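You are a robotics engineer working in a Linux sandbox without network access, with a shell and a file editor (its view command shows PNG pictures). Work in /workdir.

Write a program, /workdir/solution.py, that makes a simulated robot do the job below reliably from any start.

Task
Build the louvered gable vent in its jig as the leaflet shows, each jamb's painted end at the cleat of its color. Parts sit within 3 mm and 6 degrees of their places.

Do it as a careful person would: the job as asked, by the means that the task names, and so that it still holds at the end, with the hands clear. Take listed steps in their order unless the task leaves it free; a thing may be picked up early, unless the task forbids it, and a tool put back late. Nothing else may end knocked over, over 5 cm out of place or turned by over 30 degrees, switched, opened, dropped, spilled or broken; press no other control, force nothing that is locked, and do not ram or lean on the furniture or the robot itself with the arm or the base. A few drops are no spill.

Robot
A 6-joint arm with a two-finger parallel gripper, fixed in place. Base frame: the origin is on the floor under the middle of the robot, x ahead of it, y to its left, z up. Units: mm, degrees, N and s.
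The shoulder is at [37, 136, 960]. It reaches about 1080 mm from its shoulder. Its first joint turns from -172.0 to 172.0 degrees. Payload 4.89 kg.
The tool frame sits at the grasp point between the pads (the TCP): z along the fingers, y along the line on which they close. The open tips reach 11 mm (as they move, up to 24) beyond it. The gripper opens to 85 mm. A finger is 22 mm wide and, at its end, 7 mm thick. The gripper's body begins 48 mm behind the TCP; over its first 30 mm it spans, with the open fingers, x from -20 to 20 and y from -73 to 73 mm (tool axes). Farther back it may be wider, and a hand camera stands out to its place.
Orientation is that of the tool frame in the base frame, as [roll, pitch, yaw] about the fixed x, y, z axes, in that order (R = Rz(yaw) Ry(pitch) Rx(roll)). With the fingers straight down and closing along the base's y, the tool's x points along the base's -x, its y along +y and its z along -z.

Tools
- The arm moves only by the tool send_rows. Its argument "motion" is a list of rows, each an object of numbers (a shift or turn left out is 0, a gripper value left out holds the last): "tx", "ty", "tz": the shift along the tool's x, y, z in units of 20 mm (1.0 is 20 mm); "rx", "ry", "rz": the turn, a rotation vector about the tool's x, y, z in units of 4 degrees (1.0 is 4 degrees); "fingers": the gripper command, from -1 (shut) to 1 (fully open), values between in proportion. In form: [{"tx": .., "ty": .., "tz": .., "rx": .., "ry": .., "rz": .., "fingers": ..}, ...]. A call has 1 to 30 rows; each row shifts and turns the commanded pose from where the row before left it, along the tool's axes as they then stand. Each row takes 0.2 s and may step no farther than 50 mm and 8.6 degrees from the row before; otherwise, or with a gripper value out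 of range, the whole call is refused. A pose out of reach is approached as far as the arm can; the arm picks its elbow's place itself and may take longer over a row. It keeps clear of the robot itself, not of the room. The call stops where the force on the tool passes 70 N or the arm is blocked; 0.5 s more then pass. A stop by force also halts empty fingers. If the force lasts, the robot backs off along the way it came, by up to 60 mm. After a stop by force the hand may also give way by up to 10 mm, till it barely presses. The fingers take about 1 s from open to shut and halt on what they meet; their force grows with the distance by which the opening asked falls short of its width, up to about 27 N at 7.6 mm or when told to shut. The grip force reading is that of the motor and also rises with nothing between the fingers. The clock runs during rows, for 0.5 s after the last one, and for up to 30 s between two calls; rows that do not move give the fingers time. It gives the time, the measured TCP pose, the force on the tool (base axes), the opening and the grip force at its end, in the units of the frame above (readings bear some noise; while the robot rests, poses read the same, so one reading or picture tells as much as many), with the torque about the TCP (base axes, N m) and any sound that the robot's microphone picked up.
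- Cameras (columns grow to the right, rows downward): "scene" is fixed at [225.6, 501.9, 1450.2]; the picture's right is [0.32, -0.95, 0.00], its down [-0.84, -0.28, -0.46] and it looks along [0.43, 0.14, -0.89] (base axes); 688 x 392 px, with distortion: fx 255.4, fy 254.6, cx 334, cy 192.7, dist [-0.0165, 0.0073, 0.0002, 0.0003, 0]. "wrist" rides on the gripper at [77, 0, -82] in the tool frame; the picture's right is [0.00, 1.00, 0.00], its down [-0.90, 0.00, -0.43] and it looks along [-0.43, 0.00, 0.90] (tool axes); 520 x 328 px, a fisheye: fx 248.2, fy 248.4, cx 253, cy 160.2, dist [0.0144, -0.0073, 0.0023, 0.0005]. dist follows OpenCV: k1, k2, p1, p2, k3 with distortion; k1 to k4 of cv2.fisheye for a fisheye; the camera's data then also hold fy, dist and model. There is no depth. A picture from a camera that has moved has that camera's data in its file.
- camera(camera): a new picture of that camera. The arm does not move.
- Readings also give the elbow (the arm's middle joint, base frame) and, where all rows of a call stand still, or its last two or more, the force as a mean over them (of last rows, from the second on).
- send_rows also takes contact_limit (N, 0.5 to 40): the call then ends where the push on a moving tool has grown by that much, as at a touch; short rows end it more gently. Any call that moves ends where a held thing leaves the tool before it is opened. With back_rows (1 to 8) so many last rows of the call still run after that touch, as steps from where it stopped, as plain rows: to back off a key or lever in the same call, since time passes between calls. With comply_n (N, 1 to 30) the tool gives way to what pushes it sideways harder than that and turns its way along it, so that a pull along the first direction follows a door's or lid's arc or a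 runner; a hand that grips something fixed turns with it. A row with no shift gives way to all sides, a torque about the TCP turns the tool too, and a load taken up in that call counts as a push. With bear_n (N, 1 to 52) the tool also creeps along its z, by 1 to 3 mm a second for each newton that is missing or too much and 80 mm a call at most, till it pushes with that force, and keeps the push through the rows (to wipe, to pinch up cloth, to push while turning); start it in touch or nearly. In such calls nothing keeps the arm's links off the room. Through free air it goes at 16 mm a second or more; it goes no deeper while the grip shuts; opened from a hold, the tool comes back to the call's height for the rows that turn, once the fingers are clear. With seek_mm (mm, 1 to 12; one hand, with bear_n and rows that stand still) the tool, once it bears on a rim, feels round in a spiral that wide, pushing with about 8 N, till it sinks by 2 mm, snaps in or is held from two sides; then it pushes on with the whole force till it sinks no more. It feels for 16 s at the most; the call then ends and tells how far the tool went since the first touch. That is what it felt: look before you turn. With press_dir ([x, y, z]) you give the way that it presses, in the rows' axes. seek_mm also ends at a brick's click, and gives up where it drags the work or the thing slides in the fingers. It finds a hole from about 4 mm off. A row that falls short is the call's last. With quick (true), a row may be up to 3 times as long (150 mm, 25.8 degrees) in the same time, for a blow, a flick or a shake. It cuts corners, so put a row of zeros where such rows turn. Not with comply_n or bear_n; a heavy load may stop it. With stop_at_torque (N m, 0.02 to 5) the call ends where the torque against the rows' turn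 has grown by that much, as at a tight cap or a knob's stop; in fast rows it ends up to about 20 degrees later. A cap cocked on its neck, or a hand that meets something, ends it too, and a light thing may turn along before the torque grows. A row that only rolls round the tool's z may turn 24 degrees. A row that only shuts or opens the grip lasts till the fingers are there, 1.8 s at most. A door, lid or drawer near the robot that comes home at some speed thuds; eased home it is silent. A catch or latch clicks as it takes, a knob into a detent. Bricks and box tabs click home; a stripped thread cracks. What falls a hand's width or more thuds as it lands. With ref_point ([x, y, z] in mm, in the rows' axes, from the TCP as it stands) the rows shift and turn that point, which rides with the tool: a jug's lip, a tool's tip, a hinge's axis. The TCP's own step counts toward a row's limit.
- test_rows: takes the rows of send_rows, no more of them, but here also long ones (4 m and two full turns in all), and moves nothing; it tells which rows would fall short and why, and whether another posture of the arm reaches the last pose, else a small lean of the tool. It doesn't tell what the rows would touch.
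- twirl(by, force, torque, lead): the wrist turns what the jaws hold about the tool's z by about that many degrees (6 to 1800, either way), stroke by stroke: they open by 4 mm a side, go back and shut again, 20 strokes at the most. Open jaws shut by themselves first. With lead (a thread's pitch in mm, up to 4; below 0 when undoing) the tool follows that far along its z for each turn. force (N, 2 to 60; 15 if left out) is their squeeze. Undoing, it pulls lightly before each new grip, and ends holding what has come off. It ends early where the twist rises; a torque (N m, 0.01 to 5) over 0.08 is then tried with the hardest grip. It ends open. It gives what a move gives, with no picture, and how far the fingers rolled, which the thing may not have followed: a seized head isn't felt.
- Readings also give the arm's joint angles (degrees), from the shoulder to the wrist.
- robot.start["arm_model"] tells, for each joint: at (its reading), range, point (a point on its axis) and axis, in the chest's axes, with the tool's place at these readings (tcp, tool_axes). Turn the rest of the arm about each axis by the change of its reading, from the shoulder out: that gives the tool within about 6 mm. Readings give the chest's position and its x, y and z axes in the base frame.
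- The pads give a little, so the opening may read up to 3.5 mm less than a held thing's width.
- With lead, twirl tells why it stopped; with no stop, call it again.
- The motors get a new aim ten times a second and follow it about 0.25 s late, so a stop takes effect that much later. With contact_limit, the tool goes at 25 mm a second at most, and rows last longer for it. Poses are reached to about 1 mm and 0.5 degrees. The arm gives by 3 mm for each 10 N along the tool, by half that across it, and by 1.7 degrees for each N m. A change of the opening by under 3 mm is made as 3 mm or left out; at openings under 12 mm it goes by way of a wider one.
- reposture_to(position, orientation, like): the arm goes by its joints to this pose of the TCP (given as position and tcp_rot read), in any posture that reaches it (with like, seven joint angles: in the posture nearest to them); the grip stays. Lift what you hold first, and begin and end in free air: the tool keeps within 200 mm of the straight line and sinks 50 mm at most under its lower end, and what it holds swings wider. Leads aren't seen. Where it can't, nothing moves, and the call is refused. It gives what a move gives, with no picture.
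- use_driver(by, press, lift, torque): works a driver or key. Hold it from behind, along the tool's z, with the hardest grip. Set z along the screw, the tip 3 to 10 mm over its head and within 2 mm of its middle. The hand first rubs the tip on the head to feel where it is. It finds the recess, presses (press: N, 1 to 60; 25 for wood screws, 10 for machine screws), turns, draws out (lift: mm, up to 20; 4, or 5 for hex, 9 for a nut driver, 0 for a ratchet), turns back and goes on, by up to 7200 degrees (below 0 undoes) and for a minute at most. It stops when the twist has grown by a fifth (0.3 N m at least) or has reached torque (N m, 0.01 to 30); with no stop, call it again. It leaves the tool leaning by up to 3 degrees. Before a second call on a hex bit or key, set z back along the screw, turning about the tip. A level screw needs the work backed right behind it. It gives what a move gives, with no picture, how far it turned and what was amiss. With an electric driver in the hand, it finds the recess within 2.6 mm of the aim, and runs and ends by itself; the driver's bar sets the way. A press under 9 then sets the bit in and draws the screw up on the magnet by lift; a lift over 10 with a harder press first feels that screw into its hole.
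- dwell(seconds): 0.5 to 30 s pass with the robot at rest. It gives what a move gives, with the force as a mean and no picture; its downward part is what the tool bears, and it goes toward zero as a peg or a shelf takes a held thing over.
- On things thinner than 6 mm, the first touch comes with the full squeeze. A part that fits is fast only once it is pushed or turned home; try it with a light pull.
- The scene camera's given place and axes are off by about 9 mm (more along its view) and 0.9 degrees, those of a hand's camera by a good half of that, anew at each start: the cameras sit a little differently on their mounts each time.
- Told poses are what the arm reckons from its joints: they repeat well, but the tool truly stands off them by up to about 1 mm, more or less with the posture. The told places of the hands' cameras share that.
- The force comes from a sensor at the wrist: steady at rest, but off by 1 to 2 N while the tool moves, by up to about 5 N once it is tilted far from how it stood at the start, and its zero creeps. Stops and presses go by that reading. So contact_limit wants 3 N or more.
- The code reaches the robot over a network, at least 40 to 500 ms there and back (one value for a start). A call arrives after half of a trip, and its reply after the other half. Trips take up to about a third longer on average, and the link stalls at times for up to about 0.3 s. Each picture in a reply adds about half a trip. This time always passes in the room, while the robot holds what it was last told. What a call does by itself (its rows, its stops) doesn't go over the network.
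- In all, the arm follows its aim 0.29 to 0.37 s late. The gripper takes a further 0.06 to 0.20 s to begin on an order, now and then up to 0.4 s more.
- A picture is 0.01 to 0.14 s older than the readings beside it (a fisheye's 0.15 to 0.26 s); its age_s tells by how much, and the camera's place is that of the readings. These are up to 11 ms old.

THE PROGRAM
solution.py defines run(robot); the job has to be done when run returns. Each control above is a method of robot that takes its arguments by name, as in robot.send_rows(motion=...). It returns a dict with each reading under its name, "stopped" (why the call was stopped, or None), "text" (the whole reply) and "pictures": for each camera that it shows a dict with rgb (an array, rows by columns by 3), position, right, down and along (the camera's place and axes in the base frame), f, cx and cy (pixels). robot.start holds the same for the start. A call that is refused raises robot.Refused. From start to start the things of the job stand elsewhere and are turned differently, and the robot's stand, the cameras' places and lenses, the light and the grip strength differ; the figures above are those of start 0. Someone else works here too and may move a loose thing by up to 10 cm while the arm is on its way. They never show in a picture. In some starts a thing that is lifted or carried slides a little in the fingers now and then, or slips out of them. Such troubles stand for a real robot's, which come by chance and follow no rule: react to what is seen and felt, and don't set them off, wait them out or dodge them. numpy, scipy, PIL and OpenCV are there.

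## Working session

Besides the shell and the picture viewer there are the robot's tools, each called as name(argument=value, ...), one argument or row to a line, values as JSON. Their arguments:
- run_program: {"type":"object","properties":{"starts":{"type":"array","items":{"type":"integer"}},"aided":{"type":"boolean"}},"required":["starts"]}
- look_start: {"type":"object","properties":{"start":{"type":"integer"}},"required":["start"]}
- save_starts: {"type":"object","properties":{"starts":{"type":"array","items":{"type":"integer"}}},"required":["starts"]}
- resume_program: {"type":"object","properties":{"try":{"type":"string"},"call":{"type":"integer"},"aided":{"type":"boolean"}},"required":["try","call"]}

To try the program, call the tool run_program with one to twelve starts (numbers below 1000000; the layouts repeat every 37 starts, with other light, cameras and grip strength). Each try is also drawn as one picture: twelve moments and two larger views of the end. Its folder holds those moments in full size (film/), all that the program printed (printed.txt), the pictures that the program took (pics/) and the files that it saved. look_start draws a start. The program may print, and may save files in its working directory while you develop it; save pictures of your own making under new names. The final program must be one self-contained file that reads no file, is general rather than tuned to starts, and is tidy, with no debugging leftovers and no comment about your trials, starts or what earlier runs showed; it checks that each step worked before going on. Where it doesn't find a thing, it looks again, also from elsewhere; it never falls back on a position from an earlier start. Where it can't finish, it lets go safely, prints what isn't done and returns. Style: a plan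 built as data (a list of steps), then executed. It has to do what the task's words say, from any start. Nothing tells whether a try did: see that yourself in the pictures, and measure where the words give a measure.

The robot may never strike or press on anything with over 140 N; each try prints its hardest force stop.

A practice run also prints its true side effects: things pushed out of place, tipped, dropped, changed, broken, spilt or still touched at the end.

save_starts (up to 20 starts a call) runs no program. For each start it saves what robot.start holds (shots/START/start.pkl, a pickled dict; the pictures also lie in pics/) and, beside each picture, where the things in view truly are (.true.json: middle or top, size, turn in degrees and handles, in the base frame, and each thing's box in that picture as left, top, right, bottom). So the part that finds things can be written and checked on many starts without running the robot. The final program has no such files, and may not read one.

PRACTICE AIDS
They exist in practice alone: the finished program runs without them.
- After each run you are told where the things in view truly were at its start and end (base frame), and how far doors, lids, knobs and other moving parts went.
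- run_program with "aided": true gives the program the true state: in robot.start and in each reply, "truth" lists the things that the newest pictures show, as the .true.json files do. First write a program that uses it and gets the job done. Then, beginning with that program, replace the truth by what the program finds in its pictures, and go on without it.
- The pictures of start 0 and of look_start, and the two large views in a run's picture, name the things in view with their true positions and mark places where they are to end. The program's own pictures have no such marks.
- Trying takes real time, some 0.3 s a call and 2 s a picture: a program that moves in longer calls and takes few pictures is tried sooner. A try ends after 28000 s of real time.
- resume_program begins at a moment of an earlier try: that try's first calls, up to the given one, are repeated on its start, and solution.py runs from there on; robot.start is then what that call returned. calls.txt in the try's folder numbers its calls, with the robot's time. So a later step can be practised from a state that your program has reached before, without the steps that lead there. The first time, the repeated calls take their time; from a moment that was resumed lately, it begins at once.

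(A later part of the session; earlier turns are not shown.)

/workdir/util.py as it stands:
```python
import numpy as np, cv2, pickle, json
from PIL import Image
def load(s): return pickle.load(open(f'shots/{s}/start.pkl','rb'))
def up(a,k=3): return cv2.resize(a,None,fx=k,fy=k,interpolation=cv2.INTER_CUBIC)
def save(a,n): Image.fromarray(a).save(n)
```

```bash
cd /workdir; cat > solution.py <<'E'
import numpy as np, pickle, time
from scipy.spatial.transform import Rotation as Rot

def Rof(r): return Rot.from_euler('xyz', r['tcp_rot'], degrees=True).as_matrix()
def down(yaw, tilt=0):
    # tool x along azimuth yaw; tilt about tool y
    c,s=np.cos(np.radians(yaw)),np.sin(np.radians(yaw))
    R=np.array([[c,s,0],[s,-c,0],[0,0,-1.]])
    return R@Rot.from_euler('y',tilt,degrees=True).as_matrix()
class Arm:
    def __init__(s,robot):
        s.r=robot; s.last=robot.start; s.p=np.array(s.last['position']); s.R=Rof(s.last)
    def go(s,p,R,f=None,step=40,**kw):
        p=np.array(p,float)
        rv=Rot.from_matrix(s.R.T@R).as_rotvec()
        n=int(max(1,np.ceil(np.linalg.norm(p-s.p)/step),np.ceil(np.degrees(np.linalg.norm(rv))/8)))
        rows=[];Rc=s.R
        for i in range(n):
            t=Rc.T@(p-s.p)/n/20; w=np.degrees(rv)/n/4
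            row=dict(tx=t[0],ty=t[1],tz=t[2],rx=w[0],ry=w[1],rz=w[2])
            if f is not None: row['fingers']=f
            rows.append({k:float(v) for k,v in row.items()}); Rc=Rc@Rot.from_rotvec(rv/n).as_matrix()
        for i in range(0,n,30):
            s.last=s.r.send_rows(motion=rows[i:i+30],**kw)
        s.p=p;s.R=R
        print('go',p.round(1),'got',s.last['position'],np.degrees(Rot.from_matrix(R.T@Rof(s.last)).as_rotvec()).round(2),s.last['stopped'],s.last['force'],s.last['joint angles'],list(s.last.get('pictures',{})))
CAM=np.array([77,0,-82.])
def run(robot):
    a=Arm(robot); shots=[]
    print(robot.start.get('truth'))
    def look(at,yaw,dist,tilt=25.4):
        R=down(yaw,tilt); d=R@np.array([-.43,0,.903])
        a.go(np.array(at)-d*dist-R@CAM,R)
        robot.dwell(seconds=0.5)
        r=robot.camera(camera='wrist'); shots.append(r); print(r['position'])
        return r
    a.go(a.p+[0,0,20],a.R); print(a.last['text'])
    r=look([490,570,750],225,380); print(r['text'])
    look([490,570,750],225,260)
    look([660,740,880],225,330,-30)
    look([371,702,780],230,220)
    look([371,702,780],320,220,-15)
    look([603,451,780],316,220,-15)
    look([603,451,780],226,220)
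    look([603,451,780],136,220,-15)
    look([763,355,770],221,280)
    look([763,355,770],131,260,-15)
    look([235,776,755],229,280)
    pickle.dump(shots,open('shots.pkl','wb'))
E
```

```text
(no output)
```

run_program(
  starts=[0],
  aided=true,
)

```text
start 0: the program crashed; ended at 6 s after 4 calls; force stops 0; side effects: none; picture: runs/004_start0/film.png
truly, at the start (base frame, mm): red tipped jamb middle [371.0, 702.0, 773.0], turned -40.0 degrees; blue tipped jamb middle [603.0, 451.0, 773.0], turned 136.0 degrees; louver slat middle [677.0, 279.0, 772.0], turned -49.0 degrees; louver slat middle [711.0, 309.0, 772.0], turned -49.0 degrees; louver slat middle [746.0, 340.0, 772.0], turned -49.0 degrees; louver slat middle [780.0, 370.0, 772.0], turned -49.0 degrees; thick frame rail middle [815.0, 400.0, 771.0], turned -49.0 degrees; thick frame rail middle [866.0, 542.0, 765.0], turned -35.0 degrees; face frame middle [235.0, 776.0, 747.0], turned -131.0 degrees; slat stand middle [763.0, 355.0, 751.0], turned -49.0 degrees
truly, at the end (base frame, mm): red tipped jamb middle [371.0, 702.0, 773.0], turned -40.0 degrees; blue tipped jamb middle [603.0, 451.0, 773.0], turned 136.0 degrees; louver slat middle [677.0, 279.0, 772.0], turned -49.0 degrees; louver slat middle [711.0, 309.0, 772.0], turned -49.0 degrees; louver slat middle [746.0, 340.0, 772.0], turned -49.0 degrees; louver slat middle [780.0, 370.0, 772.0], turned -49.0 degrees; thick frame rail middle [815.0, 400.0, 771.0], turned -49.0 degrees; thick frame rail middle [866.0, 542.0, 765.0], turned -35.0 degrees; face frame middle [235.0, 776.0, 747.0], turned -131.0 degrees; leaflet middle [633.0, 802.0, 873.0], turned -45.0 degrees; slat stand middle [763.0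, 355.0, 751.0], turned -49.0 degrees
'blue tipped jamb', 'centre': [603.0, 451.0, 773.0], 'size': [18.0, 220.0, 66.0], 'yaw': 136.0, 'tilt': 0, 'foot_top_z': [740.0, 806.0]}, {'name': 'louver slat', 'centre': [677.0, 279.0, 772.0], 'size': [201.0, 8.0, 52.0], 'yaw': -49.0, 'tilt': 0, 'foot_top_z': [746.0, 798.0]}, {'name': 'louver slat', 'centre': [711.0, 309.0, 772.0], 'size': [201.0, 8.0, 52.0], 'yaw': -49.0, 'tilt': 0, 'foot_top_z': [746.0, 798.0]}, {'name': 'louver slat', 'centre': [746.0, 340.0, 772.0], 'size': [201.0, 8.0, 52.0], 'yaw': -49.0, 'tilt': 0, 'foot_top_z': [746.0, 798.0]}, {'name': 'louver slat', 'centre': [780.0, 370.0, 772.0], 'size': [201.0, 8.0, 52.0], 'yaw': -49.0, 'tilt': 0, 'foot_top_z': [746.0, 798.0]}, {'name': 'thick frame rail', 'centre': [815.0, 400.0, 771.0], 'size': [201.0, 15.0, 50.0], 'yaw': -49.0, 'tilt': 0, 'foot_top_z': [746.0, 796.0]}, {'name': 'thick frame rail', 'centre': [866.0, 542.0, 765.0], 'size': [201.0, 15.0, 50.0], 'yaw': -35.0, 'tilt': 0, 'foot_top_z': [740.0, 790.0]}, {'name': 'face frame', 'centre': [235.0, 776.0, 747.0], 'size': [248.0, 234.0, 15.0], 'yaw': -131.0, 'tilt': 0, 'foot_top_z': [740.0, 755.0]}, {'name': 'slat stand', 'centre': [763.0, 355.0, 751.0], 'size': [150.0, 270.0, 22.0], 'yaw': -49.0, 'tilt': 0, 'foot_top_z': [740.0, 762.0]}]
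go [ 518.1  212.9 1049.1] got [518.1, 213.4, 1049.4] [0. 0. 0.] None [0.1, -0.2, -0.4] [9.6, 0.9, 0.0, 103.0, 103.9, 90.0, 9.6] []
time: 1.1
position: [518.1, 213.4, 1049.4]
tcp_rot: [-180.0, 0.0, 180.0]
force: [0.1, -0.2, -0.4]
ft_torque: [0.02, 0.03, 0.01]
finger_gap: 85.3
finger_force: 0.1
joint angles: [9.6, 0.9, 0.0, 103.0, 103.9, 90.0, 9.6]
elbow: [64.9, 7.9, 1385.1]
joints allow a turn about the tool's z of: [160.0, -180.0]
chest position: [0.0, 0.1, 960.2]
chest axes: [[1.0, 0.0, 0.0], [0.0, 1.0, 0.0], [0.0, 0.0, 1.0]]
go [ 514.  594. 1023.] got [514.1, 594.9, 1023.0] [-0.14 -0.2   0.09] None [-0.3, -1.0, 0.7] [42.6, 65.8, 0.0, 1.5, 42.2, 90.9, -2.1] []
Traceback (most recent call last):
  File "solution.py", line 38, in run
    r=look([490,570,750],225,380); print(r['text'])
  File "solution.py", line 35, in look
    r=robot.camera(camera='wrist'); shots.append(r); print(r['position'])
                                                           ~^^^^^^^^^^^^
KeyError: 'position'
```

```bash
cd /workdir; python3 - <<'E'
s=open('solution.py').read()
i=s.index('def run')
s=s[:i]+'''def run(robot):
    a=Arm(robot); shots=[]
    def look(at,yaw,dist,tilt=0):
        R=down(yaw,tilt); d=R@np.array([-.43,0,.903])
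        a.go(np.array(at)-d*dist-R@CAM,R)
        robot.dwell(seconds=0.5)
        r=robot.camera(camera='wrist'); shots.append(r)
        return r
    r=look([490,570,750],225,330,10); print(r['text'], r.keys())
    look([490,570,750],225,240,25)
    look([633,802,873],225,260,-35)
    look([633,802,873],225,200,-35)
    look([371,702,780],230,210)
    look([371,702,780],320,190,-15)
    look([371,702,780],320,190,10)
    look([603,451,780],316,190,-15)
    look([603,451,780],316,190,10)
    look([603,451,780],226,210,15)
    look([603,451,780],136,190,-15)
    look([763,355,770],221,240,5)
    look([763,355,770],131,220,-15)
    look([235,776,755],229,240,10)
    pickle.dump(shots,open('shots.pkl','wb'))
'''
open('solution.py','w').write(s)
E
```

```text
(no output)
```

run_program(
  starts=[0],
  aided=true,
)

```text
start 0: the program ran to its end; ended at 62 s after 42 calls; force stops 0; side effects: none; picture: runs/005_start0/film.png
truly, at the start (base frame, mm): red tipped jamb middle [371.0, 702.0, 773.0], turned -40.0 degrees; blue tipped jamb middle [603.0, 451.0, 773.0], turned 136.0 degrees; louver slat middle [677.0, 279.0, 772.0], turned -49.0 degrees; louver slat middle [711.0, 309.0, 772.0], turned -49.0 degrees; louver slat middle [746.0, 340.0, 772.0], turned -49.0 degrees; louver slat middle [780.0, 370.0, 772.0], turned -49.0 degrees; thick frame rail middle [815.0, 400.0, 771.0], turned -49.0 degrees; thick frame rail middle [866.0, 542.0, 765.0], turned -35.0 degrees; face frame middle [235.0, 776.0, 747.0], turned -131.0 degrees; slat stand middle [763.0, 355.0, 751.0], turned -49.0 degrees
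truly, at the end (base frame, mm): red tipped jamb middle [371.0, 702.0, 773.0], turned -40.0 degrees; blue tipped jamb middle [603.0, 451.0, 773.0], turned 136.0 degrees; louver slat middle [677.0, 279.0, 772.0], turned -49.0 degrees; louver slat middle [711.0, 309.0, 772.0], turned -49.0 degrees; louver slat middle [746.0, 340.0, 772.0], turned -49.0 degrees; louver slat middle [780.0, 370.0, 772.0], turned -49.0 degrees; thick frame rail middle [815.0, 400.0, 771.0], turned -49.0 degrees; thick frame rail middle [866.0, 542.0, 765.0], turned -35.0 degrees; face frame middle [235.0, 776.0, 747.0], turned -131.0 degrees; leaflet middle [633.0, 802.0, 873.0], turned -45.0 degrees
go [471.3 551.3 974. ] got [470.9, 552.1, 973.8] [ 0.12 -0.2  -0.1 ] None [-0.2, -0.7, 0.2] [42.3, 33.6, 0.0, 68.8, 92.7, 90.5, -2.7] []
taken dict_keys(['stopped', 'text', 'taken', 'truth', 'pictures'])
go [513.5 593.5 883.2] got [513.5, 593.7, 882.5] [-0.06 -0.1  -0.09] None [-0.6, -0.9, 0.8] [42.6, 57.3, 0.0, 39.3, 71.7, 90.9, -2.3] []
go [550.9 719.9 978.2] got [550.9, 720.6, 978.4] [ 0.1  0.1 -0. ] None [0.5, 0.8, -0.7] [47.3, 41.8, 0.0, 71.9, 148.6, 91.4, 1.9] []
go [587.8 756.8 948.6] got [587.5, 757.3, 948.0] [ 0.1  0.2 -0. ] None [0.6, 0.7, -0.4] [47.1, 50.5, 0.0, 60.5, 145.8, 91.3, 1.7] []
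go [362.5 691.8 887.6] got [362.2, 692.5, 887.6] [0.1 0.  0.2] None [0.3, 0.2, 0.1] [56.2, 41.4, 0.0, 70.9, 112.4, 90.1, 6.4] []
go [392.2 684.2 865.3] got [391.9, 684.8, 865.2] [0.13 0.   0.1 ] None [0.3, 0.1, 0.6] [49.2, 42.2, 0.0, 74.5, 116.5, 75.0, -90.7] []
go [362.6 709.  869. ] got [362.4, 710.2, 869.0] [ 0.08 -0.1   0.1 ] None [0.2, -0.7, 0.0] [60.0, 46.5, 0.0, 64.8, 109.6, 99.8, -79.8] []
go [622.9 431.7 865.3] got [621.8, 432.4, 864.9] [-0.07  0.2   0.1 ] None [0.5, 0.3, 0.3] [22.0, 38.2, 0.0, 79.8, 111.9, 76.5, -114.6] []
go [595.1 458.6 869. ] got [594.5, 459.6, 869.4] [0.08 0.   0.1 ] None [-0.2, -0.8, -0.1] [33.1, 36.3, 0.0, 84.2, 122.9, 99.7, -103.0] []
go [613.4 461.8 887.4] got [612.8, 462.5, 887.1] [0.07 0.2  0.1 ] None [-0.3, -0.4, 0.2] [30.6, 45.0, 0.0, 62.0, 92.4, 94.1, -14.8] []
go [583.1 470.3 865.3] got [583.0, 471.1, 865.6] [-0.1 -0.2 -0. ] None [-0.3, 0.0, -0.4] [36.2, 36.9, 0.0, 84.7, 124.3, 105.0, 79.8] []
go [752.2 345.6 906.5] got [751.4, 346.1, 906.6] [-0.2 -0.3 -0. ] None [-0.9, -0.6, 0.5] [17.2, 45.5, 0.0, 59.7, 100.8, 91.8, -23.7] []
go [732.  390.6 878.1] got [732.1, 391.9, 878.8] [0.13 0.   0.1 ] None [-0.7, -0.9, 0.0] [24.8, 44.6, 0.0, 69.0, 117.9, 104.4, 73.4] []
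go [233.4 774.2 892.2] got [233.1, 774.0, 891.9] [ 0.13 -0.2  -0.2 ] None [-0.1, -0.8, 0.1] [66.8, 52.1, 0.0, 48.8, 91.5, 87.1, 17.3] []
```

```bash
cd /workdir; ls runs/005_start0 runs/005_start0/*; head -20 runs/005_start0/calls.txt; python3 -c "
from util import *
S=pickle.load(open('runs/005_start0/shots.pkl','rb'))
for t in S[0]['truth']: print(t)
for t in S[2]['truth']: print(t)
print({k:v for k,v in S[0]['pictures']['wrist'].items() if k!='rgb'})
for i,s in enumerate(S): save(up(s['pictures']['wrist']['rgb'],3),f'v/e{i}.png')
"
```

```text
runs/005_start0/calls.txt
runs/005_start0/film.png
runs/005_start0/printed.txt
runs/005_start0/shots.pkl
runs/005_start0/solution.py

runs/005_start0:
calls.txt
film
film.png
pics
printed.txt
shots.pkl
solution.py

runs/005_start0/film:
00_0s.png
01_6s.png
02_11s.png
03_17s.png
04_23s.png
05_30s.png
06_38s.png
07_43s.png
08_49s.png
09_54s.png
10_60s.png
11_62s.png

runs/005_start0/pics:
000_scene.json
000_scene.png
000_wrist.json
000_wrist.png
003_wrist.json
003_wrist.png
007_wrist.json
007_wrist.png
011_wrist.json
011_wrist.png
014_wrist.json
014_wrist.png
018_wrist.json
018_wrist.png
022_wrist.json
022_wrist.png
025_wrist.json
025_wrist.png
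029_wrist.json
029_wrist.png
032_wrist.json
032_wrist.png
036_wrist.json
036_wrist.png
040_wrist.json
040_wrist.png
044_wrist.json
044_wrist.png
048_wrist.json
048_wrist.png
052_wrist.json
052_wrist.png
1 2.6 s send_rows
2 3.9 s dwell
3 4.1 s camera
4 5.8 s send_rows
5 7.1 s dwell
6 7.3 s camera
7 9.9 s send_rows
8 11.2 s dwell
9 11.5 s camera
10 13.0 s send_rows
11 14.2 s dwell
12 14.5 s camera
13 17.0 s send_rows
14 18.2 s dwell
15 18.5 s camera
16 22.0 s send_rows
17 23.2 s dwell
18 23.4 s camera
19 25.3 s send_rows
20 26.5 s dwell
{'name': 'red tipped jamb', 'centre': [371.0, 702.0, 773.0], 'size': [18.0, 220.0, 66.0], 'yaw': -40.0, 'tilt': 0, 'foot_top_z': [740.0, 806.0]}
{'name': 'blue tipped jamb', 'centre': [603.0, 451.0, 773.0], 'size': [18.0, 220.0, 66.0], 'yaw': 136.0, 'tilt': 0, 'foot_top_z': [740.0, 806.0]}
{'name': 'louver slat', 'centre': [677.0, 279.0, 772.0], 'size': [201.0, 8.0, 52.0], 'yaw': -49.0, 'tilt': 0, 'foot_top_z': [746.0, 798.0]}
{'name': 'louver slat', 'centre': [711.0, 309.0, 772.0], 'size': [201.0, 8.0, 52.0], 'yaw': -49.0, 'tilt': 0, 'foot_top_z': [746.0, 798.0]}
{'name': 'louver slat', 'centre': [746.0, 340.0, 772.0], 'size': [201.0, 8.0, 52.0], 'yaw': -49.0, 'tilt': 0, 'foot_top_z': [746.0, 798.0]}
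{'name': 'louver slat', 'centre': [780.0, 370.0, 772.0], 'size': [201.0, 8.0, 52.0], 'yaw': -49.0, 'tilt': 0, 'foot_top_z': [746.0, 798.0]}
{'name': 'thick frame rail', 'centre': [815.0, 400.0, 771.0], 'size': [201.0, 15.0, 50.0], 'yaw': -49.0, 'tilt': 0, 'foot_top_z': [746.0, 796.0]}
{'name': 'thick frame rail', 'centre': [866.0, 542.0, 765.0], 'size': [201.0, 15.0, 50.0], 'yaw': -35.0, 'tilt': 0, 'foot_top_z': [740.0, 790.0]}
{'name': 'face frame', 'centre': [235.0, 776.0, 747.0], 'size': [248.0, 234.0, 15.0], 'yaw': -131.0, 'tilt': 0, 'foot_top_z': [740.0, 755.0]}
{'name': 'leaflet', 'centre': [633.0, 802.0, 873.0], 'size': [420.0, 193.0, 265.0], 'yaw': -45.0, 'tilt': 0, 'foot_top_z': [740.0, 1005.0]}
{'name': 'slat stand', 'centre': [763.0, 355.0, 751.0], 'size': [150.0, 270.0, 22.0], 'yaw': -49.0, 'tilt': 0, 'foot_top_z': [740.0, 762.0]}
{'name': 'red tipped jamb', 'centre': [371.0, 702.0, 773.0], 'size': [18.0, 220.0, 66.0], 'yaw': -40.0, 'tilt': 0, 'foot_top_z': [740.0, 806.0]}
{'name': 'blue tipped jamb', 'centre': [603.0, 451.0, 773.0], 'size': [18.0, 220.0, 66.0], 'yaw': 136.0, 'tilt': 0, 'foot_top_z': [740.0, 806.0]}
{'name': 'louver slat', 'centre': [677.0, 279.0, 772.0], 'size': [201.0, 8.0, 52.0], 'yaw': -49.0, 'tilt': 0, 'foot_top_z': [746.0, 798.0]}
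{'name': 'louver slat', 'centre': [711.0, 309.0, 772.0], 'size': [201.0, 8.0, 52.0], 'yaw': -49.0, 'tilt': 0, 'foot_top_z': [746.0, 798.0]}
{'name': 'louver slat', 'centre': [746.0, 340.0, 772.0], 'size': [201.0, 8.0, 52.0], 'yaw': -49.0, 'tilt': 0, 'foot_top_z': [746.0, 798.0]}
{'name': 'louver slat', 'centre': [780.0, 370.0, 772.0], 'size': [201.0, 8.0, 52.0], 'yaw': -49.0, 'tilt': 0, 'foot_top_z': [746.0, 798.0]}
{'name': 'thick frame rail', 'centre': [815.0, 400.0, 771.0], 'size': [201.0, 15.0, 50.0], 'yaw': -49.0, 'tilt': 0, 'foot_top_z': [746.0, 796.0]}
{'name': 'thick frame rail', 'centre': [866.0, 542.0, 765.0], 'size': [201.0, 15.0, 50.0], 'yaw': -35.0, 'tilt': 0, 'foot_top_z': [740.0, 790.0]}
{'name': 'face frame', 'centre': [235.0, 776.0, 747.0], 'size': [248.0, 234.0, 15.0], 'yaw': -131.0, 'tilt': 0, 'foot_top_z': [740.0, 755.0]}
{'name': 'leaflet', 'centre': [633.0, 802.0, 873.0], 'size': [420.0, 193.0, 265.0], 'yaw': -45.0, 'tilt': 0, 'foot_top_z': [740.0, 1005.0]}
{'position': array([ 426.6,  507.5, 1067.5]), 'right': array([-0.7077,  0.7065,  0.0009]), 'down': array([0.6801, 0.681 , 0.2715]), 'along': array([ 0.1913,  0.1928, -0.9624]), 'f': 248.2, 'cx': 253.0, 'cy': 160.2, 'fy': 248.4, 'dist': array([ 0.0144, -0.0073,  0.0023,  0.0005]), 'model': 'fisheye', 'age_s': 0.182}
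```

View /workdir/v/e3.png

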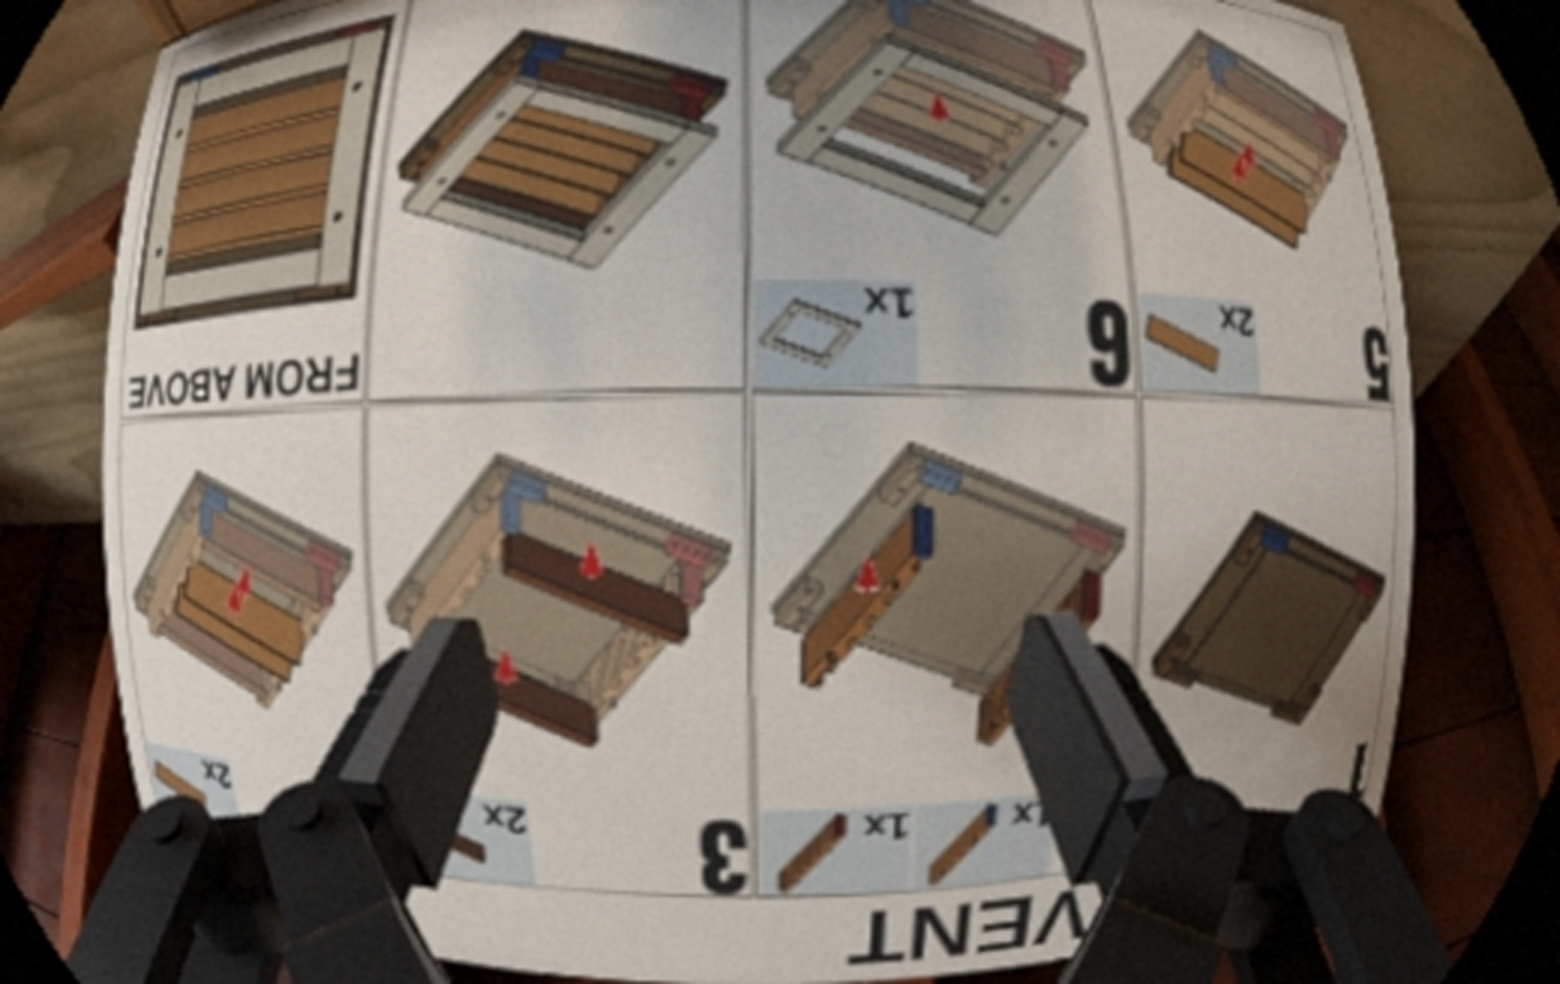

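View /workdir/v/e1.png

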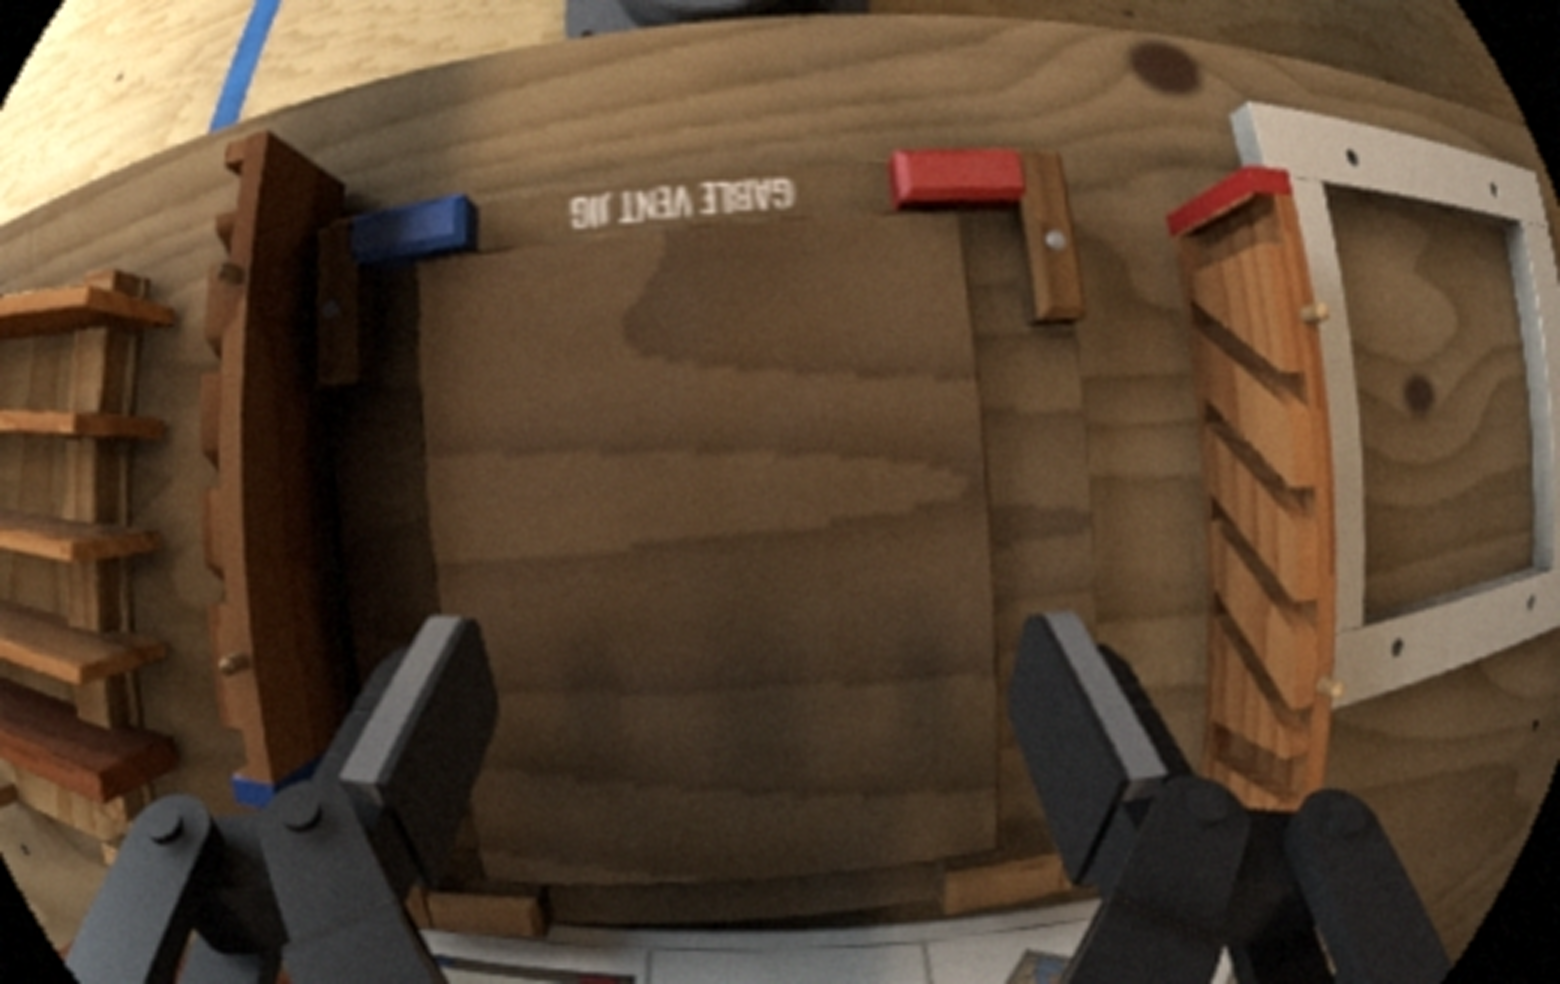

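```bash
cd /workdir; cat >> util.py <<'E'
def project(pic,P):
    P=np.asarray(P,float); d=P-pic['position']
    x=d@pic['right'];y=d@pic['down'];z=d@pic['along']; k=pic['dist']
    if pic['model']=='fisheye':
        r=np.hypot(x,y)+1e-9; t=np.arctan2(r,z); t2=t*t
        s=t*(1+t2*(k[0]+t2*(k[1]+t2*(k[2]+t2*k[3]))))/r
        u,v=x*s,y*s
    else:
        a,b=x/z,y/z; r2=a*a+b*b; s=1+r2*(k[0]+r2*(k[1]+r2*k[4]))
        u=a*s+2*k[2]*a*b+k[3]*(r2+2*a*a); v=b*s+k[2]*(r2+2*b*b)+2*k[3]*a*b
    return np.stack([pic['cx']+pic['f']*u,pic['cy']+pic['fy']*v],-1)
def plane(pic,o,ex,ey,xr,yr,res=0.25):
    xs=np.arange(xr[0],xr[1],res); ys=np.arange(yr[1],yr[0],-res)
    P=np.array(o,float)+xs[None,:,None]*np.array(ex)+ys[:,None,None]*np.array(ey)
    uv=project(pic,P).astype(np.float32)
    return cv2.remap(pic['rgb'],uv[...,0],uv[...,1],cv2.INTER_CUBIC)
def grid(im,xr,yr,res=0.25,st=10):
    im=im.copy()
    for x in range(int(np.ceil(xr[0]/st)*st),int(xr[1]),st):
        c=int((x-xr[0])/res); cv2.line(im,(c,0),(c,10),(0,255,0),1)
        if x%(2*st)==0: cv2.putText(im,str(x),(c-12,22),0,0.4,(0,255,0),1)
        for y in range(int(np.ceil(yr[0]/st)*st),int(yr[1]),st):
            cv2.circle(im,(c,int((yr[1]-y)/res)),1,(0,255,255),-1)
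    for y in range(int(np.ceil(yr[0]/st)*st),int(yr[1]),st):
        r=int((yr[1]-y)/res); cv2.putText(im,str(y),(2,r+4),0,0.4,(0,255,0),1)
    return im
def ax(deg): a=np.radians(deg); return np.array([np.cos(a),np.sin(a),0.]),np.array([-np.sin(a),np.cos(a),0.])
Z=np.array([0,0,1.])
def gam(a,g=0.7): return (255*(a/255.)**g).astype(np.uint8)
E
python3 -c "
from util import *
S=[s['pictures']['wrist'] for s in pickle.load(open('runs/005_start0/shots.pkl','rb'))]
ex,ey=ax(-45); t=np.radians(30)
up_=ey*np.sin(t)+Z*np.cos(t)
save(gam(plane(S[3],[633-10,802-10,873],ex,up_,(-215,215),(-160,130),0.25),.8),'v/a.png')
ex,ey=ax(-40)
ims=[]
for i in (5,6):
    xr=(-125,125);yr=(-40,45)
    ims.append(grid(gam(plane(S[i],np.array([371,702,773])+9*ex,ey,Z,xr,yr,0.16)),xr,yr,0.16))
for i in (5,6):
    xr=(-125,125);yr=(-20,20)
    ims.append(grid(gam(plane(S[i],np.array([371,702,800]),ey,-ex,xr,yr,0.16)),xr,yr,0.16))
save(np.vstack(ims),'v/b.png')
"
```

```text
(no output)
```

View /workdir/v/a.png

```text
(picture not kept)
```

View /workdir/v/b.png

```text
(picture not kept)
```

```bash
cd /workdir; ls; python3 -c "
from util import *
S=[s['pictures']['wrist'] for s in pickle.load(open('runs/005_start0/shots.pkl','rb'))]
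g=lambda i: gam(up(S[i]['rgb'],1.9),.8)
save(np.vstack([np.hstack([g(0),g(11)]),np.hstack([g(12),g(13)]),np.hstack([g(4),g(9)])]),'v/a.png')
"
```

```text
pics
runs
shots
solution.py
start0
util.py
v
```

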